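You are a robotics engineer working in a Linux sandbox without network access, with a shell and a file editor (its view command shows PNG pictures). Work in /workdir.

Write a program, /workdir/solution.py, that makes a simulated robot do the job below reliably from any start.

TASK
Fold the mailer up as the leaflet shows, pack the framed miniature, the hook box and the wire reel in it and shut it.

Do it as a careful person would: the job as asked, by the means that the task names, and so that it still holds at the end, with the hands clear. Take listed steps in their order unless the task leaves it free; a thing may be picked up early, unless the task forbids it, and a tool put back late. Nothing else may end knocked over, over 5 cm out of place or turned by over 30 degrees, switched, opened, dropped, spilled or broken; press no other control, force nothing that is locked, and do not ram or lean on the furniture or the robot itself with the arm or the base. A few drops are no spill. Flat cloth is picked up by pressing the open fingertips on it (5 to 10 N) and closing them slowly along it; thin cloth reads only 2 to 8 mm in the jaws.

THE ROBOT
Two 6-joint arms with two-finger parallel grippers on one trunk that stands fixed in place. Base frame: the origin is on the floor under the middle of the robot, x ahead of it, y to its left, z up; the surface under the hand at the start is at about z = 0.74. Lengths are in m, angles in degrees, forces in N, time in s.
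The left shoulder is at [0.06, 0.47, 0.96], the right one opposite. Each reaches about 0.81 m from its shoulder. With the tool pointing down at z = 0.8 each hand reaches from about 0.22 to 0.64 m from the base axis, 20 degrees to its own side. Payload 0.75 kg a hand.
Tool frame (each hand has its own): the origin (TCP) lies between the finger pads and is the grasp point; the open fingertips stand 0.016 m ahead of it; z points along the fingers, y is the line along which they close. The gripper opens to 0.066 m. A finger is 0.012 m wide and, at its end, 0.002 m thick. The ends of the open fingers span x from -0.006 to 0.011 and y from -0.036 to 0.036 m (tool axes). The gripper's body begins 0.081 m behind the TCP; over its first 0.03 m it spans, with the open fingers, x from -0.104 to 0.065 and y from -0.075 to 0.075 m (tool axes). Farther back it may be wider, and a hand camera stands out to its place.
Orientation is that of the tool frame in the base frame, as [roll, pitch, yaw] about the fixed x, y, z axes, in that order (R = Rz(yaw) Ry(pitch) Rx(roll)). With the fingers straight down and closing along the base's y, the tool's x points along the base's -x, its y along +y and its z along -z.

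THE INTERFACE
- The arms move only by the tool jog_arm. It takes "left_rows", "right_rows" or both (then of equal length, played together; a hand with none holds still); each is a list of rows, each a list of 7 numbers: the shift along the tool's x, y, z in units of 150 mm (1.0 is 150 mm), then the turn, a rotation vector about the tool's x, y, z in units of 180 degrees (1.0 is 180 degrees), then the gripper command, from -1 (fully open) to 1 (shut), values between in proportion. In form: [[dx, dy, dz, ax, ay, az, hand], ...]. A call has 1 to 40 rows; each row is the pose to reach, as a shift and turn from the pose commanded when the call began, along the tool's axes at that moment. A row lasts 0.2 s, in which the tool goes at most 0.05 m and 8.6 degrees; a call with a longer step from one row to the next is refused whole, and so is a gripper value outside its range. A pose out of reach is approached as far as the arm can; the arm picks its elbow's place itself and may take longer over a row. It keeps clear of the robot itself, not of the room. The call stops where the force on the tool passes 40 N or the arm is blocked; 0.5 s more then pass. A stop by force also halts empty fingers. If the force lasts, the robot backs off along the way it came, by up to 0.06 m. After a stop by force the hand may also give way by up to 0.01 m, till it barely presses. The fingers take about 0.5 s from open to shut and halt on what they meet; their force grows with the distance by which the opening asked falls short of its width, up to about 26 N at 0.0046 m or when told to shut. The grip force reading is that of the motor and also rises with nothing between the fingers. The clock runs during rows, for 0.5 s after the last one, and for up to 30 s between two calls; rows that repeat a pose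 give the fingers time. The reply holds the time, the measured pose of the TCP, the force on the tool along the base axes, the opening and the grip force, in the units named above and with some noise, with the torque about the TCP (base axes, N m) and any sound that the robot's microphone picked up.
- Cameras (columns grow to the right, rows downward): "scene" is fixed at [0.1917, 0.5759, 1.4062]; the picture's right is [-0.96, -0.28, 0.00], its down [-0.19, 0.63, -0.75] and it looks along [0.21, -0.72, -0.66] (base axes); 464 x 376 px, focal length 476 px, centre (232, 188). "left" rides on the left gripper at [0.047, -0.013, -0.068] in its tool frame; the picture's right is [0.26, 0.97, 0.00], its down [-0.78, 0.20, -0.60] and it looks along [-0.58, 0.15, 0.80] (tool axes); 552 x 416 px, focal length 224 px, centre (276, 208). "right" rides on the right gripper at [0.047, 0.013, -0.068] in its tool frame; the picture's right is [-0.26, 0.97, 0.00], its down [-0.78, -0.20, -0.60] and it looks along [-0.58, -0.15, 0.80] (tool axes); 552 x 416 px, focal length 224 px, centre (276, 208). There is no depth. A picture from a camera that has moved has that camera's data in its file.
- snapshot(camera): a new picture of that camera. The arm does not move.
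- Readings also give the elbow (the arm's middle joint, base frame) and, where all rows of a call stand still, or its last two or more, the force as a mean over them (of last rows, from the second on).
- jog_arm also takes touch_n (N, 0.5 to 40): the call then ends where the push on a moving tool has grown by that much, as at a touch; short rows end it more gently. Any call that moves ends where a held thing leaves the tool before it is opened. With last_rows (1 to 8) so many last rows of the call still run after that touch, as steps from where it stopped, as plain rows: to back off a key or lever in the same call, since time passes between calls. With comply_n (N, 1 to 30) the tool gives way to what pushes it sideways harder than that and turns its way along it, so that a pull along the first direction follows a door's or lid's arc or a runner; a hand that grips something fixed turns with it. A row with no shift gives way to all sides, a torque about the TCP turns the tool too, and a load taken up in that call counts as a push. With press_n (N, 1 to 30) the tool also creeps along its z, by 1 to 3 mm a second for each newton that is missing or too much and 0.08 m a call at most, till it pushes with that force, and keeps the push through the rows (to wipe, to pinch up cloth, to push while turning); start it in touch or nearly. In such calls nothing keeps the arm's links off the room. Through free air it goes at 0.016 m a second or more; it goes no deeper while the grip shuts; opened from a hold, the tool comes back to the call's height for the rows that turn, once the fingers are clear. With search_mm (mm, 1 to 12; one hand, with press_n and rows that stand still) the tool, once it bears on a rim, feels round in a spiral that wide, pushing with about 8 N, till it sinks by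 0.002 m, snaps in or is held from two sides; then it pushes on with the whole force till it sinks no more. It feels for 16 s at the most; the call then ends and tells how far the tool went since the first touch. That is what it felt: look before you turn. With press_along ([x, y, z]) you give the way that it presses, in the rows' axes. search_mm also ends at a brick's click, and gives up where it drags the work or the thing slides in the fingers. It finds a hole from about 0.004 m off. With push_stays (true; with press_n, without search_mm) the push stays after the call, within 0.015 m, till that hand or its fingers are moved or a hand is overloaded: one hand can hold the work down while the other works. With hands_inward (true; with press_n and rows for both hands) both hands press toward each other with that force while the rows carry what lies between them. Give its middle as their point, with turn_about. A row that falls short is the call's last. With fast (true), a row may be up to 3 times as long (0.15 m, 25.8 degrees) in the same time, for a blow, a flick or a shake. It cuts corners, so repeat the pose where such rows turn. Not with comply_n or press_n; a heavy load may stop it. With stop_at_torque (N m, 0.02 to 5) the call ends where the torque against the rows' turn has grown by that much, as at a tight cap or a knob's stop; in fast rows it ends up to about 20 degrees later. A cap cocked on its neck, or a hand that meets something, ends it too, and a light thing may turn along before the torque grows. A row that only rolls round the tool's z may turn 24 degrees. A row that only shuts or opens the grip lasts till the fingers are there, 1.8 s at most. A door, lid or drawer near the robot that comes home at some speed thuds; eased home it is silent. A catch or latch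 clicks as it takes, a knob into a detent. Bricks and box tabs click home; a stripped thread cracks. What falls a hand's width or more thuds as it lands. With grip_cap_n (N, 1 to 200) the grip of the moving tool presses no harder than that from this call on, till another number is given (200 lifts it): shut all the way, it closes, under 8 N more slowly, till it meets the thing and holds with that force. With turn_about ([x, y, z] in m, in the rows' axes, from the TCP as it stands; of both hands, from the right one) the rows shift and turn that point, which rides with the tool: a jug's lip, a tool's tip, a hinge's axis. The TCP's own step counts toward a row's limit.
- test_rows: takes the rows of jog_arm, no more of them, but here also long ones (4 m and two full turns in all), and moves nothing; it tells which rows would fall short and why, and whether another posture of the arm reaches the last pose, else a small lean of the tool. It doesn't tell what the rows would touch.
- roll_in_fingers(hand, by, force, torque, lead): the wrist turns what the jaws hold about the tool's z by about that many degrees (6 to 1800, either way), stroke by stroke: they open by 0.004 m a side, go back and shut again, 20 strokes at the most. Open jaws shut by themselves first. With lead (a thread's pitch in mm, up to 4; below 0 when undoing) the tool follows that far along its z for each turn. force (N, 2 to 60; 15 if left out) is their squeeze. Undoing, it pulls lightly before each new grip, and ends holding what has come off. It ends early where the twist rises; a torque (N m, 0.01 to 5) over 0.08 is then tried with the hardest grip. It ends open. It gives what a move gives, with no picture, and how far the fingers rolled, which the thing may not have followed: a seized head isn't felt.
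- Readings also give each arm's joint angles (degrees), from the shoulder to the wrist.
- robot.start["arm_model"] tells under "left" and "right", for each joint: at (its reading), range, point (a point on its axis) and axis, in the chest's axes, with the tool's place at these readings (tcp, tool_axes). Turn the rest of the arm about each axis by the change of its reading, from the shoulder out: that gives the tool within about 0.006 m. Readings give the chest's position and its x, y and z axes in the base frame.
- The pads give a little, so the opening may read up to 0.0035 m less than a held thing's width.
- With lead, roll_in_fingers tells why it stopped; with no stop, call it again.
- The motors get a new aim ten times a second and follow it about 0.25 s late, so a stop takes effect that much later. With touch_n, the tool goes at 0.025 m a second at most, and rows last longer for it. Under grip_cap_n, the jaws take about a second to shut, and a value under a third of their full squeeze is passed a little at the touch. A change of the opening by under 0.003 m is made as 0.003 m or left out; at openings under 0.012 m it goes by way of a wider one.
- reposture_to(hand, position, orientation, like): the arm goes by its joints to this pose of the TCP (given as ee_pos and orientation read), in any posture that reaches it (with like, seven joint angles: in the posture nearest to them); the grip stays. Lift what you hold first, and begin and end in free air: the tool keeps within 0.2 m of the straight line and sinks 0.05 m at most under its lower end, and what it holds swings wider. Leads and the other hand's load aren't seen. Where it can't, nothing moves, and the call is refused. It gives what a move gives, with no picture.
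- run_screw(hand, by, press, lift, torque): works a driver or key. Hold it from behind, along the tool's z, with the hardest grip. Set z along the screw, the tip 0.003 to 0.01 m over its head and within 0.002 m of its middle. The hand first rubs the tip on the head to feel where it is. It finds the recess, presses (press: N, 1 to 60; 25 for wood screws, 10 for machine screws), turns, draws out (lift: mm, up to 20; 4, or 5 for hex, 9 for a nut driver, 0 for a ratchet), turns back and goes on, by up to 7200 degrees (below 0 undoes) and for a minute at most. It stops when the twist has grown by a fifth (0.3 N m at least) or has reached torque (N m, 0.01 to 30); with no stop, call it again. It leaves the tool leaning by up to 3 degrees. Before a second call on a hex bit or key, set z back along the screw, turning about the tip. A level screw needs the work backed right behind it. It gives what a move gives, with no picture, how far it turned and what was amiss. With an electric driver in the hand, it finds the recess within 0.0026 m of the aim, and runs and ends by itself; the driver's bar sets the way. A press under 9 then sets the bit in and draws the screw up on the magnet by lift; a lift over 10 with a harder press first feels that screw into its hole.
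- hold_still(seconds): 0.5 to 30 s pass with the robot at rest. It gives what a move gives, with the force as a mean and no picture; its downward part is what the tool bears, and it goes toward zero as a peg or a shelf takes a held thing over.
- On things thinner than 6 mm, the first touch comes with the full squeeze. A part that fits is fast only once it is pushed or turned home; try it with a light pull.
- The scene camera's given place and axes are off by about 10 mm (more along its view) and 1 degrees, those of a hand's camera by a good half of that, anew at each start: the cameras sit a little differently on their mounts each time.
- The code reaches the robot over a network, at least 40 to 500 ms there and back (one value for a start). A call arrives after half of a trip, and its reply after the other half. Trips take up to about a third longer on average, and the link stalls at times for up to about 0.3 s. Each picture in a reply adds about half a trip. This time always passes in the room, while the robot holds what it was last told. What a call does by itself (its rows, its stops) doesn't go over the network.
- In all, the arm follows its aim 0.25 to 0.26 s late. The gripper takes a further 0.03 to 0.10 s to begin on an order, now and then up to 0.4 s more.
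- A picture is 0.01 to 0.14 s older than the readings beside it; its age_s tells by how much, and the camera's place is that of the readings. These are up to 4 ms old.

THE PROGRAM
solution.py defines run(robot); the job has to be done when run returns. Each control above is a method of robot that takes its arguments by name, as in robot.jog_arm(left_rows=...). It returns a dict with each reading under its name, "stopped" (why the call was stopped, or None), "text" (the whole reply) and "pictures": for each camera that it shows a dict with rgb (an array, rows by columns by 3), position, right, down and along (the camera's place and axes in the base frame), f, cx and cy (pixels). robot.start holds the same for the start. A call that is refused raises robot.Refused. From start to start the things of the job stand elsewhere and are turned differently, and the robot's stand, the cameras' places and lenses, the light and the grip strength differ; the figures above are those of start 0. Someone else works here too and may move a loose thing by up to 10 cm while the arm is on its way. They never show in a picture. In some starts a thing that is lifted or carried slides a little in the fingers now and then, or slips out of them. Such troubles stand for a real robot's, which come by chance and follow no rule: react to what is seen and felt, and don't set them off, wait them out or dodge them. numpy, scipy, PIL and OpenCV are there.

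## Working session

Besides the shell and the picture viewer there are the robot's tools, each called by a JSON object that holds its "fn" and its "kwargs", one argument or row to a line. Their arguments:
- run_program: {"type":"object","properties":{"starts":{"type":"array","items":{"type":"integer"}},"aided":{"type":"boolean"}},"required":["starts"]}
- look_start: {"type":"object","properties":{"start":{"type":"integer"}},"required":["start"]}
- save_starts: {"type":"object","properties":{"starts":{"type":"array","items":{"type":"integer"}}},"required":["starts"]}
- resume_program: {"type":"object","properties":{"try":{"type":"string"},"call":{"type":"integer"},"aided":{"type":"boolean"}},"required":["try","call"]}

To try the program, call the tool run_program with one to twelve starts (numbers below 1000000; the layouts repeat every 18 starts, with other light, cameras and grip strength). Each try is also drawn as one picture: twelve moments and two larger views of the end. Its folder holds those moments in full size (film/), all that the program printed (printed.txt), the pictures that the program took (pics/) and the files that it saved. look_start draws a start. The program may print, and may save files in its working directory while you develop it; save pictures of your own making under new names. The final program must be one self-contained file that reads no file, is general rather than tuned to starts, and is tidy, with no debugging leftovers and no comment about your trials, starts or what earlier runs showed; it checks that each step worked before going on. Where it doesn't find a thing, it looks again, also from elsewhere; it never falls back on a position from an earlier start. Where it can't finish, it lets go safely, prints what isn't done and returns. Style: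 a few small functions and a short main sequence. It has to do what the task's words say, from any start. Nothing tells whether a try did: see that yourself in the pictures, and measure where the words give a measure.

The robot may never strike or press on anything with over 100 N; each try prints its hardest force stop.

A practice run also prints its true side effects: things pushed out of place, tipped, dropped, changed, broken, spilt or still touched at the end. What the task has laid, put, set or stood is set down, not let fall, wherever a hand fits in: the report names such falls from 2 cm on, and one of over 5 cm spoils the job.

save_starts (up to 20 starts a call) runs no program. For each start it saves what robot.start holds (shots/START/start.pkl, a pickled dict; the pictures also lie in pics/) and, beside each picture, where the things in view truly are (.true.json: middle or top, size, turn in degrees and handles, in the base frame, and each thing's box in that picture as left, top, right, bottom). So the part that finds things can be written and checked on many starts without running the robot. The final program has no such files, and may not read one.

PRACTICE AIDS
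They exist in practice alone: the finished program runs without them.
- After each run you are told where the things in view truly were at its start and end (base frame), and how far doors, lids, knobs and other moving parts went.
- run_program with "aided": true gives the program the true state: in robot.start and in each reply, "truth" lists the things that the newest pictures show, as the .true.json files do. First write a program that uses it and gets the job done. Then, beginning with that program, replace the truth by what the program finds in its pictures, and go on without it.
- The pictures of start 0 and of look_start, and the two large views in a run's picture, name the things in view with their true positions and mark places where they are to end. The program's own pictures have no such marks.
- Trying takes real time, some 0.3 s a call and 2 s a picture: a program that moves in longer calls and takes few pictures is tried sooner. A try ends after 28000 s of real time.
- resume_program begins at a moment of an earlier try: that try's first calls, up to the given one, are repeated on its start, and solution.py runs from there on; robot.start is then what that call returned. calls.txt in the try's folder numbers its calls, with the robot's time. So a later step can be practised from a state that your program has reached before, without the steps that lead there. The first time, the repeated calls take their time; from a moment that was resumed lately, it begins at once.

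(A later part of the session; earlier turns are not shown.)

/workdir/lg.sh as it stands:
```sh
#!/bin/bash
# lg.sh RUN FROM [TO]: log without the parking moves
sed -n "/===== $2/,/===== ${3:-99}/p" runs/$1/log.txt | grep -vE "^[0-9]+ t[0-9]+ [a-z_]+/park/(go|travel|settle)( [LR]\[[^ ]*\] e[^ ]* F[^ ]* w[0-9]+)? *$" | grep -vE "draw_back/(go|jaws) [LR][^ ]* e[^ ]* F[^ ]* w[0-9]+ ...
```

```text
truly, at the start (base frame, m): mailer middle [0.311, -0.074, 0.741], turned -112.0 degrees; framed miniature middle [0.548, 0.225, 0.748], turned -102.0 degrees; mailer inside top [0.315, -0.076, 0.743], turned -112.0 degrees; hook box middle [0.452, -0.336, 0.748], turned -164.0 degrees; wire reel middle [0.354, -0.363, 0.748], turned -69.0 degrees; mailer left outer wall middle [0.361, 0.051, 0.741], turned to -0.0 degrees (shut 90.0, open 0.0); mailer left wall top middle [0.374, 0.083, 0.741], turned to 0.0 degrees (shut 90.0, open 0.0); mailer left front ear middle [0.279, 0.072, 0.741], turned to -0.0 degrees (shut 90.0, open 0.0); mailer right lid wing middle [0.426, -0.244, 0.741], turned to 0.0 degrees (shut 90.0, open 0.0); mailer left inner wall middle [0.387, 0.115, 0.741], turned to 0.0 degrees (shut 90.0, open 0.0); mailer left back ear middle [0.435, 0.01, 0.741], turned to 0.0 degrees (shut 90.0, open 0.0); mailer right back ear middle [0.343, -0.22, 0.741], turned to 0.0 degrees (shut 90.0, open 0.0); mailer front wall middle [0.232, -0.043, 0.741], turned to -0.0 degrees (shut 90.0, open 0.0); mailer back wall middle [0.391, -0.106, 0.741], turned to -0.0 degrees (shut 90.0, open 0.0); mailer left lid wing middle [0.511, -0.03, 0.741], turned to 0.0 degrees (shut 90.0, open 0.0); mailer right inner wall middle [0.236, -0.264, 0.741], turned to 0.0 degrees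 (shut 90.0, open 0.0)
truly, at the end (base frame, m): mailer middle [0.374, -0.012, 0.741], turned -90.0 degrees; framed miniature middle [0.377, 0.023, 0.751], turned 1.0 degrees; mailer inside top [0.378, -0.012, 0.743], turned -90.0 degrees; hook box middle [0.405, -0.047, 0.751], turned -90.0 degrees; wire reel middle [0.36, -0.05, 0.751], turned -70.0 degrees; mailer right wall top middle [0.374, -0.112, 0.805], turned to 80.9 degrees (shut 90.0, open 0.0); mailer left wall top middle [0.373, 0.088, 0.805], turned to 79.7 degrees (shut 90.0, open 0.0); mailer right outer wall middle [0.374, -0.116, 0.773], turned to 89.6 degrees (shut 90.0, open 0.0); mailer left outer wall middle [0.373, 0.091, 0.773], turned to 89.6 degrees (shut 90.0, open 0.0); mailer right inner wall middle [0.374, -0.108, 0.775], turned to 98.3 degrees (shut 90.0, open 0.0); mailer left inner wall middle [0.373, 0.084, 0.775], turned to 99.6 degrees (shut 90.0, open 0.0); mailer right lid wing middle [0.375, -0.101, 0.779], turned to 97.2 degrees (shut 90.0, open 0.0); mailer left lid wing middle [0.374, 0.078, 0.779], turned to 95.2 degrees (shut 90.0, open 0.0); mailer lid middle [0.374, -0.012, 0.802], turned to 91.3 degrees (shut 90.0, open 0.0); mailer front wall middle [0.319, -0.012, 0.773], turned to 89.3 degrees (shut 90.0, open 0.0); mailer tuck flap middle [0.322, -0.012, 0.772], turned to 88.3 degrees (shut 90.0, open 0.0)
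truly, parts that move: mailer left outer wall turns from 90 (shut) to 0 (open) degrees: -0 at the start, -0.1 to 90.4 on the way, 89.6 at the end; mailer left wall top turns from 90 (shut) to 0 (open) degrees: 0 at the start, 0 to 87.9 on the way, 79.7 at the end; mailer left front ear turns from 90 (shut) to 0 (open) degrees: -0 at the start, -13.5 to 150.1 on the way, 89.5 at the end; mailer right lid wing turns from 90 (shut) to 0 (open) degrees: 0 at the start, 0 to 165.4 on the way, 97.2 at the end; mailer left inner wall turns from 90 (shut) to 0 (open) degrees: 0 at the start, 0 to 105.7 on the way, 99.6 at the end; mailer left back ear turns from 90 (shut) to 0 (open) degrees: 0 at the start, 0 to 153.1 on the way, 89.5 at the end; mailer right back ear turns from 90 (shut) to 0 (open) degrees: 0 at the start, 0 to 154.6 on the way, 89.5 at the end; mailer front wall turns from 90 (shut) to 0 (open) degrees: -0 at the start, -0 to 141.4 on the way, 89.3 at the end
the hook box is not in the fingers

start 120: the program ran to its end; ended at 1610 s after 779 calls; force stops 0; side effects: none; picture: runs/065_start120/film.png
truly, at the start (base frame, m): mailer middle [0.364, 0.034, 0.741], turned -95.0 degrees; framed miniature middle [0.494, 0.285, 0.748], turned -132.0 degrees; mailer inside top [0.368, 0.033, 0.743], turned -95.0 degrees; hook box middle [0.426, -0.427, 0.748], turned 130.0 degrees; wire reel middle [0.395, -0.274, 0.748], turned -78.0 degrees; mailer left outer wall middle [0.376, 0.168, 0.741], turned to -0.0 degrees (shut 90.0, open 0.0); mailer left front ear middle [0.292, 0.165, 0.741], turned to -0.0 degrees (shut 90.0, open 0.0); mailer left wall top middle [0.38, 0.203, 0.741], turned to 0.0 degrees (shut 90.0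, open 0.0); mailer front wall middle [0.279, 0.042, 0.741], turned to 0.0 degrees (shut 90.0, open 0.0); mailer left inner wall middle [0.383, 0.237, 0.741], turned to 0.0 degrees (shut 90.0, open 0.0); mailer left back ear middle [0.459, 0.149, 0.741], turned to 0.0 degrees (shut 90.0, open 0.0); mailer back wall middle [0.449, 0.026, 0.741], turned to -0.0 degrees (shut 90.0, open 0.0); mailer left lid wing middle [0.543, 0.133, 0.741], turned to 0.0 degrees (shut 90.0, open 0.0); mailer right inner wall middle [0.345, -0.17, 0.741], turned to 0.0 degrees (shut 90.0, open 0.0); mailer right front ear middle [0.268, -0.082, 0.741], turned to -0.0 degrees (shut 90.0, open 0.0); mailer lid middle [0.533, 0.018, 0.741], turned to -0.0 degrees (shut 90.0, open 0.0)
truly, at the end (base frame, m): mailer middle [0.374, -0.018, 0.741], turned -89.0 degrees; framed miniature middle [0.374, 0.017, 0.751], turned -179.0 degrees; mailer inside top [0.378, -0.018, 0.743], turned -89.0 degrees; hook box middle [0.408, -0.053, 0.751], turned -89.0 degrees; wire reel middle [0.36, -0.058, 0.751], turned -77.0 degrees; mailer left wall top middle [0.374, 0.083, 0.805], turned to 80.1 degrees (shut 90.0, open 0.0); mailer right wall top middle [0.375, -0.118, 0.805], turned to 80.5 degrees (shut 90.0, open 0.0); mailer left outer wall middle [0.373, 0.086, 0.773], turned to 89.6 degrees (shut 90.0, open 0.0); mailer right outer wall middle [0.375, -0.121, 0.773], turned to 89.6 degrees (shut 90.0, open 0.0); mailer left inner wall middle [0.374, 0.079, 0.775], turned to 99.2 degrees (shut 90.0, open 0.0); mailer left lid wing middle [0.375, 0.072, 0.779], turned to 95.5 degrees (shut 90.0, open 0.0); mailer right inner wall middle [0.375, -0.114, 0.775], turned to 98.8 degrees (shut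 90.0, open 0.0); mailer right lid wing middle [0.377, -0.106, 0.779], turned to 98.1 degrees (shut 90.0, open 0.0); mailer lid middle [0.375, -0.018, 0.802], turned to 91.3 degrees (shut 90.0, open 0.0); mailer front wall middle [0.32, -0.018, 0.773], turned to 89.3 degrees (shut 90.0, open 0.0); mailer tuck flap middle [0.323, -0.018, 0.772], turned to 88.3 degrees (shut 90.0, open 0.0)
truly, parts that move: mailer left outer wall turns from 90 (shut) to 0 (open) degrees: -0 at the start, -0.1 to 90.5 on the way, 89.6 at the end; mailer left front ear turns from 90 (shut) to 0 (open) degrees: -0 at the start, -14.3 to 151.6 on the way, 89.5 at the end; mailer left wall top turns from 90 (shut) to 0 (open) degrees: 0 at the start, 0 to 90.8 on the way, 80.1 at the end; mailer front wall turns from 90 (shut) to 0 (open) degrees: 0 at the start, 0 to 141.8 on the way, 89.3 at the end; mailer left inner wall turns from 90 (shut) to 0 (open) degrees: 0 at the start, -0.1 to 110.5 on the way, 99.2 at the end; mailer left back ear turns from 90 (shut) to 0 (open) degrees: 0 at the start, 0 to 154.7 on the way, 89.5 at the end; mailer back wall turns from 90 (shut) to 0 (open) degrees: -0 at the start, -0 to 92.5 on the way, 91 at the end; mailer left lid wing turns from 90 (shut) to 0 (open) degrees: 0 at the start, -1.4 to 161.9 on the way, 95.5 at the end
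the hook box is not in the fingers

start 122: the program ran to its end; ended at 1671 s after 877 calls; force stops 0; side effects: none; picture: runs/065_start122/film.png
truly, at the start (base frame, m): mailer middle [0.412, -0.097, 0.741], turned -129.0 degrees; framed miniature middle [0.705, 0.265, 0.748], turned 75.0 degrees; mailer inside top [0.415, -0.099, 0.743], turned -129.0 degrees; hook box middle [0.404, -0.448, 0.748], turned 110.0 degrees; wire reel middle [0.568, -0.389, 0.748], turned 67.0 degrees; mailer left front ear middle [0.424, 0.053, 0.741], turned to -0.0 degrees (shut 90.0, open 0.0); mailer front wall middle [0.346, -0.043, 0.741], turned to 0.0 degrees (shut 90.0, open 0.0); mailer left outer wall middle [0.496, 0.009, 0.741], turned to -0.0 degrees (shut 90.0, open 0.0); mailer left wall top middle [0.518, 0.036, 0.741], turned to 0.0 degrees (shut 90.0, open 0.0); mailer right inner wall middle [0.285, -0.256, 0.741], turned to 0.0 degrees (shut 90.0, open 0.0); mailer right back ear middle [0.401, -0.246, 0.741], turned to 0.0 degrees (shut 90.0, open 0.0); mailer right wall top middle [0.306, -0.229, 0.741], turned to 0.0 degrees (shut 90.0, open 0.0); mailer left inner wall middle [0.54, 0.063, 0.741], turned to 0.0 degrees (shut 90.0, open 0.0); mailer right outer wall middle [0.328, -0.202, 0.741], turned to -0.0 degrees (shut 90.0, open 0.0); mailer right lid wing middle [0.473, -0.292, 0.741], turned to 0.0 degrees (shut 90.0, open 0.0); mailer right front ear middle [0.269, -0.141, 0.741], turned to -0.0 degrees (shut 90.0, open 0.0)
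truly, at the end (base frame, m): mailer middle [0.364, -0.01, 0.741], turned -89.0 degrees; framed miniature middle [0.562, 0.296, 0.748], turned 76.0 degrees; mailer inside top [0.368, -0.01, 0.743], turned -89.0 degrees; hook box middle [0.404, -0.448, 0.748], turned 110.0 degrees; wire reel middle [0.568, -0.389, 0.748], turned 67.0 degrees; mailer right lid wing middle [0.422, -0.124, 0.857], turned to 0.1 degrees (shut 90.0, open 0.0); mailer left lid wing middle [0.417, 0.106, 0.857], turned to -0.4 degrees (shut 90.0, open 0.0); mailer left wall top middle [0.362, 0.09, 0.805], turned to 81.0 degrees (shut 90.0, open 0.0); mailer right wall top middle [0.366, -0.111, 0.805], turned to 81.7 degrees (shut 90.0, open 0.0); mailer left outer wall middle [0.362, 0.093, 0.773], turned to 89.6 degrees (shut 90.0, open 0.0); mailer right outer wall middle [0.366, -0.114, 0.773], turned to 89.6 degrees (shut 90.0, open 0.0); mailer left inner wall middle [0.362, 0.086, 0.775], turned to 98.3 degrees (shut 90.0, open 0.0); mailer right inner wall middle [0.366, -0.107, 0.775], turned to 97.6 degrees (shut 90.0, open 0.0); mailer right back ear middle [0.396, -0.11, 0.772], turned to 89.5 degrees (shut 90.0, open 0.0); mailer left back ear middle [0.392, 0.09, 0.772], turned to 89.5 degrees (shut 90.0, open 0.0); mailer tuck flap middle [0.421, -0.009, 0.937], turned to -0.0 degrees (shut 90.0, open 0.0)
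truly, parts that move: mailer left front ear turns from 90 (shut) to 0 (open) degrees: -0 at the start, -13 to 153 on the way, 89.5 at the end; mailer front wall turns from 90 (shut) to 0 (open) degrees: 0 at the start, 0 to 141.2 on the way, 89.3 at the end; mailer left outer wall turns from 90 (shut) to 0 (open) degrees: -0 at the start, -0.1 to 90.4 on the way, 89.6 at the end; mailer left wall top turns from 90 (shut) to 0 (open) degrees: 0 at the start, 0 to 90.1 on the way, 81 at the end; mailer right inner wall turns from 90 (shut) to 0 (open) degrees: 0 at the start, -0.1 to 103.3 on the way, 97.6 at the end; mailer right back ear turns from 90 (shut) to 0 (open) degrees: 0 at the start, 0 to 157.2 on the way, 89.5 at the end; mailer right wall top turns from 90 (shut) to 0 (open) degrees: 0 at the start, 0 to 93 on the way, 81.7 at the end; mailer left inner wall turns from 90 (shut) to 0 (open) degrees: 0 at the start, 0 to 102.3 on the way, 98.3 at the end
the right arm does not reach
8 TROUBLE the framed miniature cannot be picked up
8 TROUBLE the framed miniature cannot be picked up
8 TROUBLE the framed miniature cannot be picked up

start 124: the program ran to its end; ended at 1630 s after 777 calls; force stops 0; side effects: none; picture: runs/065_start124/film.png
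truly, at the start (base frame, m): mailer middle [0.339, -0.097, 0.741], turned -80.0 degrees; framed miniature middle [0.595, 0.259, 0.748], turned -6.0 degrees; mailer inside top [0.343, -0.096, 0.743], turned -80.0 degrees; hook box middle [0.519, -0.293, 0.748], turned 111.0 degrees; wire reel middle [0.62, -0.37, 0.748], turned -152.0 degrees; mailer right inner wall middle [0.375, -0.298, 0.741], turned to 0.0 degrees (shut 90.0, open 0.0); mailer right wall top middle [0.369, -0.264, 0.741], turned to 0.0 degrees (shut 90.0, open 0.0); mailer right outer wall middle [0.363, -0.23, 0.741], turned to -0.0 degrees (shut 90.0, open 0.0); mailer right back ear middle [0.444, -0.204, 0.741], turned to 0.0 degrees (shut 90.0, open 0.0); mailer right front ear middle [0.278, -0.234, 0.741], turned to -0.0 degrees (shut 90.0, open 0.0); mailer left wall top middle [0.309, 0.07, 0.741], turned to 0.0 degrees (shut 90.0, open 0.0); mailer left outer wall middle [0.315, 0.036, 0.741], turned to -0.0 degrees (shut 90.0, open 0.0); mailer left inner wall middle [0.303, 0.104, 0.741], turned to 0.0 degrees (shut 90.0, open 0.0); mailer left front ear middle [0.235, 0.01, 0.741], turned to -0.0 degrees (shut 90.0, open 0.0); mailer right lid wing middle [0.526, -0.181, 0.741], turned to 0.0 degrees (shut 90.0, open 0.0); mailer left back ear middle [0.4, 0.04, 0.741], turned to 0.0 degrees (shut 90.0, open 0.0)
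truly, at the end (base frame, m): mailer middle [0.366, -0.013, 0.741], turned -87.0 degrees; framed miniature middle [0.374, 0.022, 0.751], turned 3.0 degrees; mailer inside top [0.37, -0.012, 0.743], turned -87.0 degrees; hook box middle [0.401, -0.048, 0.751], turned -87.0 degrees; wire reel middle [0.354, -0.053, 0.751], turned -131.0 degrees; mailer right wall top middle [0.371, -0.113, 0.805], turned to 83.6 degrees (shut 90.0, open 0.0); mailer left wall top middle [0.361, 0.087, 0.805], turned to 81.4 degrees (shut 90.0, open 0.0); mailer right outer wall middle [0.371, -0.116, 0.773], turned to 89.6 degrees (shut 90.0, open 0.0); mailer left outer wall middle [0.361, 0.091, 0.773], turned to 89.6 degrees (shut 90.0, open 0.0); mailer right inner wall middle [0.371, -0.109, 0.774], turned to 95.7 degrees (shut 90.0, open 0.0); mailer left inner wall middle [0.361, 0.084, 0.775], turned to 97.9 degrees (shut 90.0, open 0.0); mailer left lid wing middle [0.363, 0.076, 0.779], turned to 97.4 degrees (shut 90.0, open 0.0); mailer right lid wing middle [0.372, -0.101, 0.78], turned to 99.3 degrees (shut 90.0, open 0.0); mailer lid middle [0.367, -0.013, 0.802], turned to 91.3 degrees (shut 90.0, open 0.0); mailer front wall middle [0.312, -0.015, 0.773], turned to 89.3 degrees (shut 90.0, open 0.0); mailer tuck flap middle [0.315, -0.015, 0.772], turned to 88.3 degrees (shut 90.0, open 0.0)
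truly, parts that move: mailer right inner wall turns from 90 (shut) to 0 (open) degrees: 0 at the start, -0.1 to 102.8 on the way, 95.7 at the end; mailer right wall top turns from 90 (shut) to 0 (open) degrees: 0 at the start, -0.1 to 92 on the way, 83.6 at the end; mailer right outer wall turns from 90 (shut) to 0 (open) degrees: -0 at the start, -0.1 to 90.4 on the way, 89.6 at the end; mailer right back ear turns from 90 (shut) to 0 (open) degrees: 0 at the start, 0 to 153.1 on the way, 89.5 at the end; mailer right front ear turns from 90 (shut) to 0 (open) degrees: -0 at the start, -16.7 to 147.7 on the way, 89.5 at the end; mailer left wall top turns from 90 (shut) to 0 (open) degrees: 0 at the start, -0.1 to 89.6 on the way, 81.4 at the end; mailer left outer wall turns from 90 (shut) to 0 (open) degrees: -0 at the start, -0.1 to 90.4 on the way, 89.6 at the end; mailer left inner wall turns from 90 (shut) to 0 (open) degrees: 0 at the start, -0.2 to 103.8 on the way, 97.9 at the end
```

```bash
cd /workdir; W=200 ./lg.sh 065_start122 7 8 | cut -c1-150 | head -60; grep "# state" runs/065_start122/log.txt | sed 's/.*spot/spot/' | tr '\n' ';'; grep -B3 -A1 "does not reach" runs/065_start122/log.txt | cut -c1-260
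```

```text
# ===== 7 slide the box within reach
# state Lfe=90 front=89 Lo=90 Lt=81 Ri=98 Rbe=90 Rt=82 Li=98 Ro=90 Rfe=90 back=90 Lbe=90 spot [378.1 -13.6  -4.4] cpu 0
# ===== 8 pack the things
spot [ 411.4 -102.4  -39.7] cpu 8;spot [365. -15.   0.] cpu 0;spot [371.2 -28.1 -33. ] cpu 3;spot [367.2 -17.3  -2.2] cpu 2;spot [367.4 -17.4  -2.2] cpu 2;spot [372.3 -19.4  -2.5] cpu 1;spot [378.1 -13.6  -4.4] cpu 3;spot [378.1 -13.6  -4.4] cpu 0;172 t297 lift_flap/go/settle 
173 t298 bend/fold_back_ear/go R[75,-125,20] e[-5,-13,-1] F[1,3,-1] w66 !right hand out of reach, approached as far as the arm can: row 1 (row 1: the arm can't take that pose from this posture; short by 0.009 m and 2.0 degr 
174 t299 fold_back_ear/go/settle 
# PRINT the right arm does not reach
175 t300 let_go/draw_back/go R[76,-124,20] e[0,1,1] F[0,2,0] w66 
```

```bash
cd /workdir; W=200 ./lg.sh 065_start4 6 6 | grep -v "R\[-\|look err\|snap" | sed 's/ R\[.*w2//' | cut -c1-140 | head -150
```

```text
# ===== 6 roll the side walls over
355 pinch/go R[61,-101,37] e[0,-1,-1] F[1,0,1] w37 
356 pinch/jaws R[60,-101,35] e[-1,-1,-2] F[-2,-3,1] w10 
357 pinch/jaws M[3,4,1,3,1]
358 steer_back_wall/go back=92 M[3,5,0,1,0]
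359 raise_back_wall/go 
363 raise_side_wall/go L[-3,215,18] e[-1,0,-1] F[-3,0,1] w66 
364 raise_side_wall/go L[-2,52,85] e[1,3,1] F[-4,6,3] w66 Lt=24 Lo=77 Li=61 Lw=-3
365 raise_side_wall/wait 
366 raise_side_wall/go L[0,146,141] e[2,-1,1] F[0,0,-3] w66 Lt=10 Li=34
372 crease_wall_top/go L[-3,176,52] e[-1,1,-3] F[0,0,2] w0 Lo=45 Li=36
373 crease_wall_top/go L[4,96,70] e[6,-3,3] F[10,2,21] w0 Lt=53 Lo=90 Li=41
374 crease_wall_top/wait L[3,97,67] e[5,-2,1] F[7,3,22] w0 Lt=76 Lo=89 Li=29
375 crease_wall_top/go L[-2,185,129] e[0,0,-1] F[0,0,-3] w0 Lt=43 Li=33 M[2,5,2,1,0]
381 roll_wall/go L[-6,205,57] e[-1,1,0] F[0,0,2] w66 Lo=50
382 roll_wall/go L[0,88,23] e[2,0,3] F[-2,5,4] w32 Lt=70 Lo=90 Li=84
383 roll_wall/go L[-2,90,22] e[0,-1,1] F[3,-4,-3] w36 
384 roll_wall/jaws L[-1,92,22] e[1,1,1] F[2,-5,-3] w24 Lt=74 Li=89
385 roll_wall/go L[-2,93,23] e[0,-2,-1] F[3,-6,-4] w24 
386 roll_wall/jaws L[-1,97,23] e[1,2,-1] F[3,-5,-1] w15 Li=100
387 rock_wall/go L[-1,97,25] e[1,-1,-23] F[1,0,0] w15 !stopped in row 1 (left hand): the held thing left the tool; the commanded pose is now
388 recover/go Lt=72
389 rock_wall/go L[-5,97,44] e[-3,-1,-4] F[3,-6,-4] w14 Lt=67 Li=102 M[4,5,1,3,1]
390 rock_wall/jaws L[-5,99,44] e[-3,1,-4] F[4,-6,0] w8 Li=112
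391 rock_wall/go L[-5,101,41] e[-3,0,-7] F[-1,1,13] w12 M[4,5,1,1,0]
392 rock_wall/wait L[-5,101,41] e[-3,0,-7] F[-1,1,12] w13 
393 rock_wall/go L[-5,101,42] e[-3,-1,1] F[-2,2,0] w12 
395 draw_back/jaws L[-2,99,44] e[0,-2,2] F[-1,0,-2] w50 Lt=60 Lo=87 Li=88
396 draw_back/go L[-31,84,101] e[0,0,-2] F[0,0,-4] w50 Lt=43 Lo=52 Li=67 Lfe=86
403 roll_wall/go L[-4,206,57] e[0,2,0] F[1,0,2] w65 
404 roll_wall/go L[-1,88,22] e[1,0,2] F[-2,5,3] w33 Lt=59 Lo=89 Li=96 Lfe=89 Lw=-0
405 roll_wall/go L[-2,90,19] e[0,-1,-2] F[3,-5,-2] w33 
406 roll_wall/jaws L[-2,92,19] e[0,1,-2] F[3,-4,-3] w25 Lt=61 Li=101
407 roll_wall/go L[-3,93,23] e[-1,-2,-1] F[2,-5,-4] w25 
408 roll_wall/jaws L[-1,97,22] e[1,2,-2] F[1,-2,-2] w14 Lt=64 Li=110 M[5,4,0,2,0]
409 stroke_wall/jaws L[-1,97,22] e[1,2,-2] F[2,-4,-3] w14 
410 stroke_wall/go L[-2,97,26] e[0,-2,-2] F[3,-6,-4] w14 
411 stroke_wall/jaws L[-2,99,26] e[0,0,-2] F[2,-3,0] w9 Li=115
412 stroke_wall/go L[-6,100,12] e[-4,0,-8] F[3,-6,7] w9 Lt=68 Li=112
413 stroke_wall/wait L[-6,100,11] e[-4,0,-9] F[3,-6,6] w9 
414 stroke_wall/go L[1,102,13] e[3,2,3] F[-1,1,-2] w9 Rbe=88 M[8,6,-2,3,1]
415 stroke_wall/jaws L[2,100,14] e[4,0,3] F[-1,-1,-3] w16 Li=108
416 stroke_wall/go L[-1,99,27] e[1,0,-1] F[1,-2,-5] w14 Lt=64 Li=110
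417 stroke_wall/jaws L[-1,100,28] e[1,1,0] F[0,0,-1] w9 Li=114
418 stroke_wall/go L[-3,101,17] e[-1,1,-3] F[3,-5,16] w9 Lt=66 M[8,5,-1,1,0]
419 stroke_wall/wait L[-4,101,14] e[-2,1,-6] F[3,-4,15] w9 Lt=68 Li=112
420 stroke_wall/go L[-3,101,15] e[-1,1,1] F[-2,3,0] w9 
421 stroke_wall/jaws L[-2,98,16] e[0,-1,2] F[0,2,-1] w15 Lt=66 Li=107
422 stroke_wall/go L[-2,98,26] e[0,-1,-2] F[1,-1,0] w15 Lt=64
423 stroke_wall/jaws L[-1,100,27] e[1,1,-1] F[0,-2,-1] w9 Li=115
424 stroke_wall/go L[-4,101,14] e[-2,1,-6] F[5,-6,17] w9 Lt=67
425 stroke_wall/wait L[-4,101,14] e[-2,1,-6] F[4,-6,18] w9 Li=112
426 stroke_wall/go L[-4,100,15] e[-2,1,1] F[-3,4,-1] w9 
428 draw_back/jaws L[0,97,18] e[2,-2,4] F[0,-2,-2] w50 Lt=60 Li=94
429 draw_back/go L[-31,101,77] e[0,1,-1] F[3,-5,-3] w50 Lt=43 Lo=52 Li=68 Lfe=86
435 roll_wall/go L[-6,204,57] e[-1,0,0] F[0,0,2] w66 
436 roll_wall/go L[-2,88,20] e[0,0,0] F[-2,2,2] w34 Lt=56 Lo=88 Li=98 Lfe=89 M[4,4,1,1,0]
437 roll_wall/go L[-3,90,20] e[-1,-1,-1] F[3,-5,-3] w35 Li=100
438 roll_wall/jaws L[-3,92,20] e[-1,1,-1] F[2,-5,-2] w25 Lt=58 Li=105
439 roll_wall/go L[-4,93,23] e[-2,-2,-1] F[3,-7,-4] w25 
440 roll_wall/jaws L[-3,96,23] e[-1,1,-1] F[0,-1,0] w15 Lt=63 Li=110
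441 stroke_wall/jaws L[-3,96,23] e[-1,1,-1] F[1,-1,0] w15 
442 stroke_wall/go L[-3,97,26] e[-1,-2,-2] F[2,-7,-4] w15 
443 stroke_wall/jaws L[-3,99,26] e[-1,0,-2] F[2,-4,0] w9 Lt=64 Lo=90 Li=115
444 stroke_wall/go L[-3,99,20] e[-1,0,0] F[1,-3,16] w9 
445 stroke_wall/wait L[-3,99,18] e[-1,0,-2] F[3,-4,15] w9 Lt=67 Li=113
446 stroke_wall/go L[-2,99,20] e[0,-1,2] F[-2,3,-1] w9 
447 stroke_wall/jaws L[-1,97,20] e[1,-2,2] F[0,-1,-2] w15 Li=108
448 stroke_wall/go L[-2,98,27] e[0,-1,-1] F[1,0,-3] w15 Lt=64
449 stroke_wall/jaws L[-2,99,27] e[0,0,-1] F[0,1,0] w9 Li=115
450 stroke_wall/go L[-3,100,18] e[-1,0,-2] F[5,-7,16] w9 M[6,4,0,1,0]
451 stroke_wall/wait L[-3,100,16] e[-1,0,-4] F[5,-7,15] w9 Lt=68 Li=112
452 stroke_wall/go L[-2,100,18] e[0,0,2] F[-3,4,0] w9 
453 stroke_wall/jaws L[0,98,19] e[2,-2,3] F[-1,0,-2] w15 Lt=66 Li=108 Rbe=86
454 stroke_wall/go L[-2,98,27] e[0,-1,-1] F[1,-2,-2] w15 Lt=64
455 stroke_wall/jaws L[-1,100,27] e[1,1,-1] F[-1,1,0] w9 Li=115 M[8,5,-1,2,0]
456 stroke_wall/go L[-10,104,5] e[-8,5,-15] F[4,-5,11] w10 Lt=68 Li=112 M[3,9,0,1,0]
457 stroke_wall/wait L[-10,104,5] e[-8,5,-15] F[4,-7,13] w9 
458 stroke_wall/go L[-3,103,8] e[-1,3,3] F[-5,6,0] w10 M[8,8,-2,3,1]
460 draw_back/jaws L[1,99,11] e[3,-1,7] F[-1,1,-1] w50 Lt=60 Lo=88 Li=95 M[8,8,-2,1,0]
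461 draw_back/go L[-31,102,67] e[-1,2,-2] F[3,-3,-2] w50 Lt=44 Lo=71 Li=70 Lfe=86
463 park/travel L[-55,200,176] e[0,0,1] F[4,-3,-1] w66 front=83
# PRINT 6 TROUBLE the left outer wall panel is not bent far enough
471 draw_back/go M[4,6,2,2,1]
472 draw_back/jaws R[32,-100,29] e[3,0,2] F[0,0,-2] w34 back=46 M[2,6,2,1,0]
479 pinch/go R[55,-100,35] e[-2,0,-3] F[0,0,1] w37 M[3,5,1,7,6]
480 pinch/jaws R[55,-101,34] e[-3,-1,-5] F[-2,-3,1] w10 
481 pinch/jaws Rbe=90
482 steer_back_wall/go back=86 M[1,5,0,2,0]
483 raise_back_wall/go 
484 crease_wall_top/travel L[0,185,131] e[2,0,1] F[-3,3,0] w0 Rbe=88
485 crease_wall_top/go L[-4,176,55] e[-2,1,0] F[0,0,3] w0 
486 crease_wall_top/go L[-3,91,66] e[-1,-8,0] F[8,0,19] w0 Lo=59 Li=72 Lfe=107
487 crease_wall_top/wait L[-4,92,66] e[-2,-7,-1] F[9,-1,19] w0 Lt=46
488 crease_wall_top/go L[-3,186,129] e[-1,1,-1] F[1,-2,-3] w0 Lt=43 Li=69
494 roll_wall/go L[-6,205,56] e[-1,1,-1] F[0,1,2] w66 Lo=52 Lfe=89
495 roll_wall/go L[-1,88,21] e[1,0,1] F[-3,4,2] w33 Lt=59 Lo=88 Li=96
496 roll_wall/go L[-2,89,20] e[0,-2,-1] F[3,-5,-3] w33 Li=98
497 roll_wall/jaws L[-1,92,21] e[1,1,0] F[3,-4,-4] w25 Lt=61 Li=102
498 roll_wall/go L[-3,94,23] e[-1,-1,-1] F[4,-4,-4] w25 
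499 roll_wall/jaws L[-2,97,23] e[0,2,-1] F[3,-3,-2] w14 Lt=64 Lo=90 Li=110
500 rock_wall/go L[-4,98,46] e[-2,0,-2] F[3,-5,-4] w14 Lt=59
501 rock_wall/jaws L[-4,100,47] e[-2,2,-1] F[2,-4,-1] w8 Lt=62 Li=118
502 rock_wall/go L[-4,101,44] e[-2,-1,-4] F[-2,3,13] w12 !heard: click, click Lt=80 Li=100
503 rock_wall/wait L[-4,101,44] e[-2,-1,-4] F[-1,1,12] w12 
504 rock_wall/go L[-2,100,46] e[0,-1,2] F[0,-1,-1] w12 M[6,5,-1,2,1]
507 draw_back/go L[-31,84,106] e[-1,0,0] F[1,-1,-3] w50 back=88
509 park/travel L[-55,201,175] e[0,1,0] F[4,-2,0] w66 front=88
512 draw_back/go Rbe=85 M[8,10,-2,3,1]
513 draw_back/jaws R[31,-96,28] e[0,2,1] F[0,-1,-2] w34 M[10,12,-2,1,0]
520 pinch/go L[-19,99,40] e[0,-1,-1] F[-3,3,2] w43 
521 pinch/jaws L[-18,100,40] e[1,0,-1] F[-3,4,1] w16 
522 pinch/jaws L[-18,99,40] e[1,-1,-1] F[-4,3,2] w9 
523 pinch/go L[-18,100,40] e[1,0,-1] F[2,-1,13] w9 
529 raise_side_wall/wait L[-20,100,39] e[0,1,-1] F[1,-2,13] w9 
537 crease_wall_top/go R[3,-99,66] e[5,0,-1] F[4,-5,26] w0 Rfe=97 Rt=86 Ro=91 Rbe=98
538 crease_wall_top/wait L[-19,101,39] e[0,2,-1] F[0,0,14] w9 R[3,-99,66] e[5,0,-1] F[4,-5,26] w0 
563 draw_back/go L[-16,99,41] e[2,0,0] F[1,-2,-4] w9 M[4,5,0,4,0]
564 draw_back/jaws L[-15,97,44] e[2,-2,3] F[2,-2,-3] w34 Lt=77 M[5,4,0,1,0]
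# state Ri=98 Rfe=90 Rt=81 Ro=90 Lt=77 Lo=90 Li=102 Lfe=90 Rbe=90 Lbe=90 front=89 back=89 spot [389.8 -11.  -11.1] cpu 5
# ===== 7 slide the box within reach
# state Ri=98 Rfe=90 Rt=81 Ro=90 Lt=77 Lo=90 Li=102 Lfe=90 Rbe=90 Lbe=90 front=89 back=89 spot [365. -15.   0.] cpu 0
# ===== 8 pack the things
584 hover/go L[115,296,88] e[1,0,0] F[-7,3,1] w66 
587 carry/go L[113,297,28] e[-1,2,-2] F[-2,-1,1] w66 
588 carry/go L[113,296,7] e[0,1,-1] F[0,0,1] w66 
589 carry/jaws L[113,296,6] e[0,1,-2] F[0,-1,1] w61 
590 carry/jaws L[113,296,6] e[0,1,-2] F[2,-1,3] w57 
591 carry/go L[112,296,43] e[-1,1,-1] F[1,0,-4] w57 F[112,302,159,45,0]
592 carry/go L[-13,238,42] e[0,3,-2] F[-1,2,1] w57 F[-13,243,2,41,2]
593 carry/go L[-13,236,42] e[0,1,-2] F[-2,3,1] w57 F[-13,240,2,42,2]
594 carry/go L[-14,35,91] e[-1,1,-1] F[-2,7,0] w57 F[-11,40,2,91,3]
595 carry/go L[-1,37,23] e[0,3,-3] F[0,0,1] w57 F[1,42,2,22,2]
596 carry/go L[4,32,13] e[1,-2,2] F[-3,5,4] w57 F[6,37,2,12,2]
597 carry/jaws L[5,34,10] e[2,0,-1] F[-3,5,1] w64 F[6,37,2,11,0]
598 carry/go L[-16,34,91] e[-3,0,-1] F[3,-6,-3] w64 F[6,39,1,11,0]
599 carry/go L[-15,200,90] e[-2,0,-2] F[4,-3,-3] w64 
600 withdraw/go L[9,346,128] e[-1,1,-2] F[3,-3,-1] w64 
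606 hover/go R[212,-365,86] e[1,-1,-2] F[-3,-1,1] w66 
609 carry/go R[209,-363,26] e[-2,1,-4] F[-2,-1,2] w66 
610 carry/go R[212,-361,5] e[0,2,-3] F[-3,-2,2] w66 
611 carry/jaws R[212,-362,4] e[1,1,-4] F[-2,-1,1] w58 
612 carry/jaws R[212,-361,4] e[1,2,-4] F[0,0,2] w54 H[221,-355,49,9,0]
613 carry/go R[211,-361,42] e[0,2,-2] F[5,2,-4] w54 H[220,-354,49,46,0]
614 carry/go R[14,-236,42] e[-1,-1,-2] F[-2,-3,2] w54 H[22,-233,91,44,4]
615 carry/go R[13,-36,90] e[-2,-1,-2] F[-2,-5,1] w54 H[19,-31,90,91,4]
616 carry/go R[28,-32,26] e[1,3,0] F[-1,0,1] w54 H[34,-27,91,26,3]
617 carry/go R[31,-33,12] e[0,2,1] F[-3,-5,5] w54 H[37,-28,91,13,3]
618 carry/jaws R[31,-34,9] e[0,1,-2] F[-3,-5,2] w61 H[37,-28,91,11,0]
619 carry/go R[12,-36,88] e[-3,-1,-4] F[2,5,-2] w61 
```

```bash
cd /workdir; sed -n '/===== 8/,$p' runs/065_start122/log.txt | grep -v "park\|travel\|look err\|snap" | cut -c1-150 | head -50; cat lg.sh
```

```text
# ===== 8 pack the things
498 t991 hold_side_wall/pinch/go R[-21,-99,39] e[-2,1,-2] F[-2,-4,2] w43 
499 t992 hold_side_wall/pinch/jaws R[-20,-99,39] e[-1,1,-2] F[-2,-2,1] w16 
500 t994 hold_side_wall/pinch/jaws R[-20,-98,39] e[-1,1,-2] F[-2,-2,2] w9 
501 t994 hold_side_wall/pinch/go R[-19,-98,38] e[-1,2,-2] F[0,4,7] w9 
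502 t996 centre_box/slide_to/go R[-25,-102,39] e[0,-1,-2] F[2,5,-3] w9 M[-14,4,6,2,0]
503 t997 let_go/draw_back/go R[-19,-100,39] e[0,-1,-1] F[0,-1,-4] w9 M[-1,5,1,2,0]
504 t998 let_go/draw_back/jaws R[-19,-99,40] e[-1,1,-1] F[1,-1,-4] w34 
505 t1000 let_go/draw_back/go R[-47,-100,104] e[1,0,-1] F[1,5,-2] w34 
511 t1012 drag_thing/hover/go L[299,283,83] e[-1,-1,-3] F[-6,1,1] w66 
514 t1015 fetch/drag_thing/go L[345,267,24] e[0,-2,-4] F[-8,2,2] w16 
515 t1017 fetch/drag_thing/go L[346,268,13] e[0,-1,-3] F[2,-1,10] w16 
516 t1021 fetch/drag_thing/go L[273,284,85] e[1,-1,-1] F[1,0,-3] w66 F[268,294,76,8,0]
517 t1025 pack/withdraw/go L[9,345,128] e[-1,0,-2] F[5,1,-1] w66 
523 t1036 drag_thing/hover/go L[257,288,97] e[-1,-3,-3] F[-8,2,1] w66 
526 t1039 fetch/drag_thing/go L[273,284,26] e[-1,-2,-2] F[-8,2,2] w16 
527 t1041 fetch/drag_thing/go L[270,285,11] e[-3,-1,-5] F[1,-1,8] w16 
528 t1045 fetch/drag_thing/go L[201,301,84] e[1,0,-2] F[0,0,-3] w66 F[198,311,76,8,0]
529 t1048 pack/withdraw/go L[10,344,129] e[0,-1,-1] F[3,0,-1] w66 
535 t1061 fetch/hover/go L[198,301,85] e[-2,-1,-3] F[-7,3,1] w66 
544 t1076 pack/withdraw/go L[9,344,130] e[-1,-1,0] F[-4,-1,1] w66 
550 t1088 fetch/hover/go L[202,301,86] e[-2,-2,-2] F[-6,3,0] w66 
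559 t1103 pack/withdraw/go L[10,344,129] e[0,-1,-1] F[-4,0,0] w66 
565 t1116 fetch/hover/go L[203,300,85] e[-1,-3,-3] F[-7,2,1] w66 
574 t1131 pack/withdraw/go L[10,344,129] e[0,-1,-1] F[-4,-1,0] w66 
580 t1144 fetch/hover/go L[204,302,85] e[-1,-1,-3] F[-6,3,1] w66 
589 t1159 pack/withdraw/go L[10,344,130] e[0,-1,0] F[-3,0,0] w66 
595 t1171 fetch/hover/go L[202,301,85] e[-2,-1,-3] F[-7,4,0] w66 
604 t1186 pack/withdraw/go L[11,344,130] e[1,-1,0] F[-4,0,0] w66 
# PRINT 8 TROUBLE the framed miniature cannot be picked up
607 t1191 let_go/draw_back/go L[-53,200,175] e[2,0,0] F[2,0,-2] w66 
608 t1192 let_go/draw_back/jaws L[-53,200,176] e[2,0,1] F[1,1,-1] w66 
609 t1194 let_go/draw_back/go L[-59,228,238] e[0,0,-1] F[0,-1,-2] w66 
612 t1197 let_go/draw_back/go R[-55,-201,175] e[0,-2,0] F[0,0,0] w66 
613 t1198 let_go/draw_back/jaws R[-55,-201,175] e[0,-2,0] F[0,0,0] w66 
614 t1200 let_go/draw_back/go R[-60,-227,237] e[0,1,-1] F[0,1,-2] w66 
620 t1212 fetch/hover/go L[202,302,85] e[-1,-2,-3] F[-6,3,0] w66 
629 t1227 pack/withdraw/go L[10,343,129] e[0,-2,-1] F[-3,0,0] w66 
635 t1240 fetch/hover/go L[202,302,85] e[-2,-1,-3] F[-6,3,0] w66 
644 t1254 pack/withdraw/go L[9,345,130] e[-1,0,0] F[-4,0,0] w66 
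650 t1267 fetch/hover/go L[203,301,85] e[-1,-1,-3] F[-7,3,0] w66 
659 t1282 pack/withdraw/go L[10,344,129] e[0,-1,0] F[-4,0,1] w66 
665 t1295 fetch/hover/go L[203,300,85] e[-1,-2,-3] F[-7,2,1] w66 
674 t1310 pack/withdraw/go L[10,344,129] e[0,-1,-1] F[-3,-1,1] w66 
680 t1322 fetch/hover/go L[202,303,85] e[-2,0,-3] F[-6,4,0] w66 
689 t1337 pack/withdraw/go L[10,345,129] e[0,0,-1] F[-3,0,1] w66 
695 t1350 fetch/hover/go L[203,301,86] e[-1,-2,-2] F[-6,3,0] w66 
704 t1365 pack/withdraw/go L[11,344,129] e[1,-1,-1] F[-3,0,1] w66 
710 t1378 fetch/hover/go L[202,302,84] e[-1,-1,-4] F[-7,3,0] w66 
719 t1392 pack/withdraw/go L[10,344,129] e[0,-1,-1] F[-3,0,1] w66 
#!/bin/bash
# lg.sh RUN FROM [TO]: log without the parking moves
sed -n "/===== $2/,/===== ${3:-99}/p" runs/$1/log.txt | grep -vE "^[0-9]+ t[0-9]+ [a-z_]+/park/(go|travel|settle)( [LR]\[[^ ]*\] e[^ ]* F[^ ]* w[0-9]+)? *$" | grep -vE "draw_back/(go|jaws) [LR][^ ]* e[^ ]* F[^ ]* w[0-9]+ *$" | grep -vE "/travel [LR][^ ]* e\[-?[0-3],-?[0-3],-?[0-3]\] F[^ ]* w[0-9]+ *$" | sed -E 's/^([0-9]+) t[0-9]+ ([a-z_<>]+\/)?/\1 /' | cut -c1-${W:-170}
```

```bash
cd /workdir; sed -n '/===== 8/,/===== 9/p' runs/065_start36/log.txt | grep -v "park\|travel\|look err\|snap\|withdraw\|draw_back" | cut -c1-130 | head -75; grep -h "in box\|TIPPED" runs/065_*/log.txt
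```

```text
# ===== 8 pack the things
463 t1042 fetch/hover/go L[119,229,86] e[0,0,-2] F[-4,4,0] w66 
466 t1046 fetch/carry/go L[115,230,26] e[-2,1,-4] F[1,0,2] w66 
467 t1048 fetch/carry/go L[114,230,4] e[-2,1,-4] F[-2,1,1] w66 
468 t1049 fetch/carry/jaws L[114,230,2] e[-3,2,-6] F[-3,3,1] w61 F[121,229,36,8,0]
469 t1050 fetch/carry/jaws L[114,230,2] e[-3,1,-6] F[-1,1,1] w57 
470 t1052 fetch/carry/go L[116,229,40] e[-1,0,-4] F[0,1,-4] w57 F[122,228,36,46,1]
471 t1056 fetch/carry/go L[-14,237,41] e[-1,2,-3] F[4,-3,-4] w57 F[-8,236,0,47,1]
472 t1060 fetch/carry/go L[-14,34,88] e[-1,0,-4] F[-3,5,1] w57 F[-8,33,1,91,2]
473 t1063 fetch/carry/go L[-2,36,22] e[-1,2,-4] F[0,0,1] w57 F[4,35,1,24,2]
474 t1065 fetch/carry/go L[2,34,9] e[-1,0,-2] F[-4,5,2] w57 F[9,33,1,12,2]
475 t1066 fetch/carry/jaws L[3,34,9] e[0,0,-2] F[-2,3,2] w64 F[9,33,1,11,0]
476 t1068 fetch/carry/go L[-14,36,89] e[-1,2,-3] F[4,-6,-1] w64 
477 t1071 fetch/carry/go L[-13,202,90] e[0,2,-2] F[2,-4,-2] w64 
484 t1094 fetch/hover/go R[202,-287,85] e[-2,-1,-3] F[-5,-4,1] w66 
487 t1098 fetch/carry/go R[201,-286,27] e[-3,-1,-3] F[0,-1,2] w66 H[157,-231,-141,8,0]
488 t1099 fetch/carry/go R[202,-285,5] e[-2,0,-3] F[-5,-4,3] w66 
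489 t1100 fetch/carry/jaws R[203,-284,6] e[-1,0,-2] F[-3,-2,3] w58 
490 t1102 fetch/carry/jaws R[203,-284,6] e[-1,0,-2] F[-5,-3,2] w0 
# PRINT the hook box is not in the fingers
506 t1132 drag_thing/hover/go R[144,-237,99] e[1,1,-2] F[-5,-3,0] w66 
509 t1136 fetch/drag_thing/go R[153,-230,28] e[0,0,-1] F[-4,-4,2] w16 
510 t1138 fetch/drag_thing/go R[153,-230,18] e[-1,0,1] F[0,0,14] w16 
511 t1142 fetch/drag_thing/go R[103,-285,86] e[1,0,-1] F[1,0,-3] w66 H[113,-288,-141,8,0] W[74,-319,93,8,0]
518 t1159 fetch/hover/go R[100,-285,86] e[-2,0,-2] F[-3,-3,1] w66 
521 t1163 fetch/carry/go R[108,-287,28] e[-1,-1,-2] F[-3,-3,2] w66 
522 t1165 fetch/carry/go R[113,-286,19] e[3,0,11] F[-8,-3,24] w66 H[116,-286,-140,8,0] W[79,-319,93,9,1]
# PRINT the fingers came down on the hook box
539 t1199 fetch/hover/go R[114,-285,88] e[-1,-1,0] F[-4,-3,1] w66 
542 t1202 fetch/carry/go R[114,-285,29] e[-1,-1,-1] F[0,1,2] w66 
543 t1204 fetch/carry/go R[119,-282,20] e[4,2,12] F[-6,-3,20] w66 H[121,-283,-139,8,0] W[81,-314,96,10,4]
# PRINT the fingers came down on the hook box
560 t1238 fetch/hover/go R[118,-283,88] e[0,0,0] F[-3,-4,2] w66 
563 t1242 fetch/carry/go R[117,-281,30] e[-1,0,0] F[0,0,2] w66 
564 t1244 fetch/carry/go R[121,-277,10] e[3,5,2] F[0,0,1] w66 H[125,-280,-141,8,0]
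565 t1245 fetch/carry/jaws R[121,-276,9] e[3,5,2] F[1,0,2] w58 W[75,-313,98,8,0]
566 t1247 fetch/carry/jaws R[121,-276,9] e[3,5,1] F[1,1,3] w54 H[127,-279,-141,9,0]
567 t1249 fetch/carry/go R[116,-280,41] e[-2,2,-3] F[-2,-2,0] w0 !stopped in row 5 (right hand): the held thing left the tool; the
568 t1251 fetch/carry/go R[117,-282,43] e[-1,0,-1] F[0,2,-3] w0 
# PRINT the hook box is not in the fingers
585 t1285 fetch/hover/go R[116,-280,89] e[-1,-1,1] F[-4,-3,1] w66 
588 t1289 fetch/carry/go R[117,-277,30] e[0,1,0] F[-2,-1,2] w66 
589 t1290 fetch/carry/go R[116,-277,7] e[0,0,-1] F[-2,-3,3] w66 W[74,-316,97,8,0]
590 t1292 fetch/carry/jaws R[118,-276,7] e[2,1,-1] F[0,-1,2] w58 
591 t1294 fetch/carry/jaws R[118,-276,7] e[1,1,-1] F[-1,-2,3] w54 H[122,-277,-139,8,0]
592 t1296 fetch/carry/go R[115,-277,43] e[-2,0,-1] F[0,0,-4] w54 H[119,-278,-139,44,1]
593 t1300 fetch/carry/go R[14,-237,43] e[-1,-2,-1] F[-2,-5,1] w54 H[19,-236,-91,45,1]
594 t1303 fetch/carry/go R[15,-36,92] e[0,-1,0] F[-1,-6,1] w54 H[19,-37,-91,94,1]
595 t1306 fetch/carry/go R[26,-37,23] e[-1,-2,-3] F[-2,-3,2] w54 H[30,-37,-90,25,1]
596 t1308 fetch/carry/go R[31,-36,10] e[0,0,-1] F[-2,-5,2] w54 H[34,-36,-91,12,1]
597 t1309 fetch/carry/jaws R[32,-35,10] e[1,0,-1] F[-2,-2,0] w61 
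598 t1312 fetch/carry/go R[15,-36,92] e[0,-1,0] F[3,7,-3] w61 
599 t1315 fetch/carry/go R[15,-200,92] e[0,0,0] F[3,4,-2] w61 
606 t1339 fetch/hover/go R[112,-278,88] e[0,-2,0] F[-4,-3,0] w66 
615 t1364 fetch/hover/go R[68,-314,89] e[-1,1,1] F[-5,-2,0] w66 
618 t1368 fetch/carry/go R[68,-316,30] e[-2,0,0] F[1,1,2] w66 
619 t1370 fetch/carry/go R[69,-316,8] e[-1,-1,0] F[0,0,2] w66 
620 t1371 fetch/carry/jaws R[67,-317,6] e[-3,-2,-1] F[-1,0,2] w47 
621 t1373 fetch/carry/jaws R[67,-318,6] e[-3,-2,-2] F[-1,1,4] w42 W[75,-318,97,8,0]
622 t1375 fetch/carry/go R[69,-316,43] e[-2,0,-1] F[-1,0,-4] w42 W[76,-316,98,45,0]
623 t1378 fetch/carry/go R[-33,-237,44] e[0,-2,0] F[4,3,-2] w42 W[-27,-236,98,47,0]
624 t1382 fetch/carry/go R[-34,-39,91] e[-1,0,-1] F[-4,-6,0] w42 W[-29,-38,97,94,0]
625 t1384 fetch/carry/go R[-21,-39,24] e[0,-1,-2] F[-1,1,1] w42 W[-16,-39,97,27,0]
626 t1386 fetch/carry/go R[-17,-40,9] e[0,-2,-2] F[-4,-5,2] w42 W[-12,-40,98,12,0]
627 t1387 fetch/carry/jaws R[-15,-38,10] e[2,0,-1] F[-1,-1,1] w50 
628 t1390 fetch/carry/go R[-34,-38,91] e[-1,0,0] F[3,6,-1] w50 
629 t1393 fetch/carry/go R[-34,-200,92] e[-1,0,1] F[4,4,-2] w50 
# in box ['framed miniature', 'hook box', 'wire reel']
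# state Lfe=90 Lo=90 Lt=80 Li=99 Ri=98 front=89 Lbe=90 Rt=81 Rbe=90 Ro=90 back=89 Rfe=90 spot [368.9 -12.8  -4. ] cpu 4
# ===== 9 fold the lid wings and the tuck flap
# in box ['framed miniature', 'hook box', 'wire reel']
# in box ['framed miniature', 'hook box', 'wire reel']
# in box ['framed miniature', 'hook box', 'wire reel']
# in box ['framed miniature', 'hook box', 'wire reel']
# in box ['framed miniature', 'hook box', 'wire reel']
# in box ['framed miniature', 'hook box', 'wire reel']
# in box ['framed miniature', 'hook box', 'wire reel']
# in box ['framed miniature', 'hook box', 'wire reel']
# in box ['framed miniature', 'hook box', 'wire reel']
# in box ['framed miniature', 'hook box', 'wire reel']
# in box ['framed miniature', 'hook box', 'wire reel']
```

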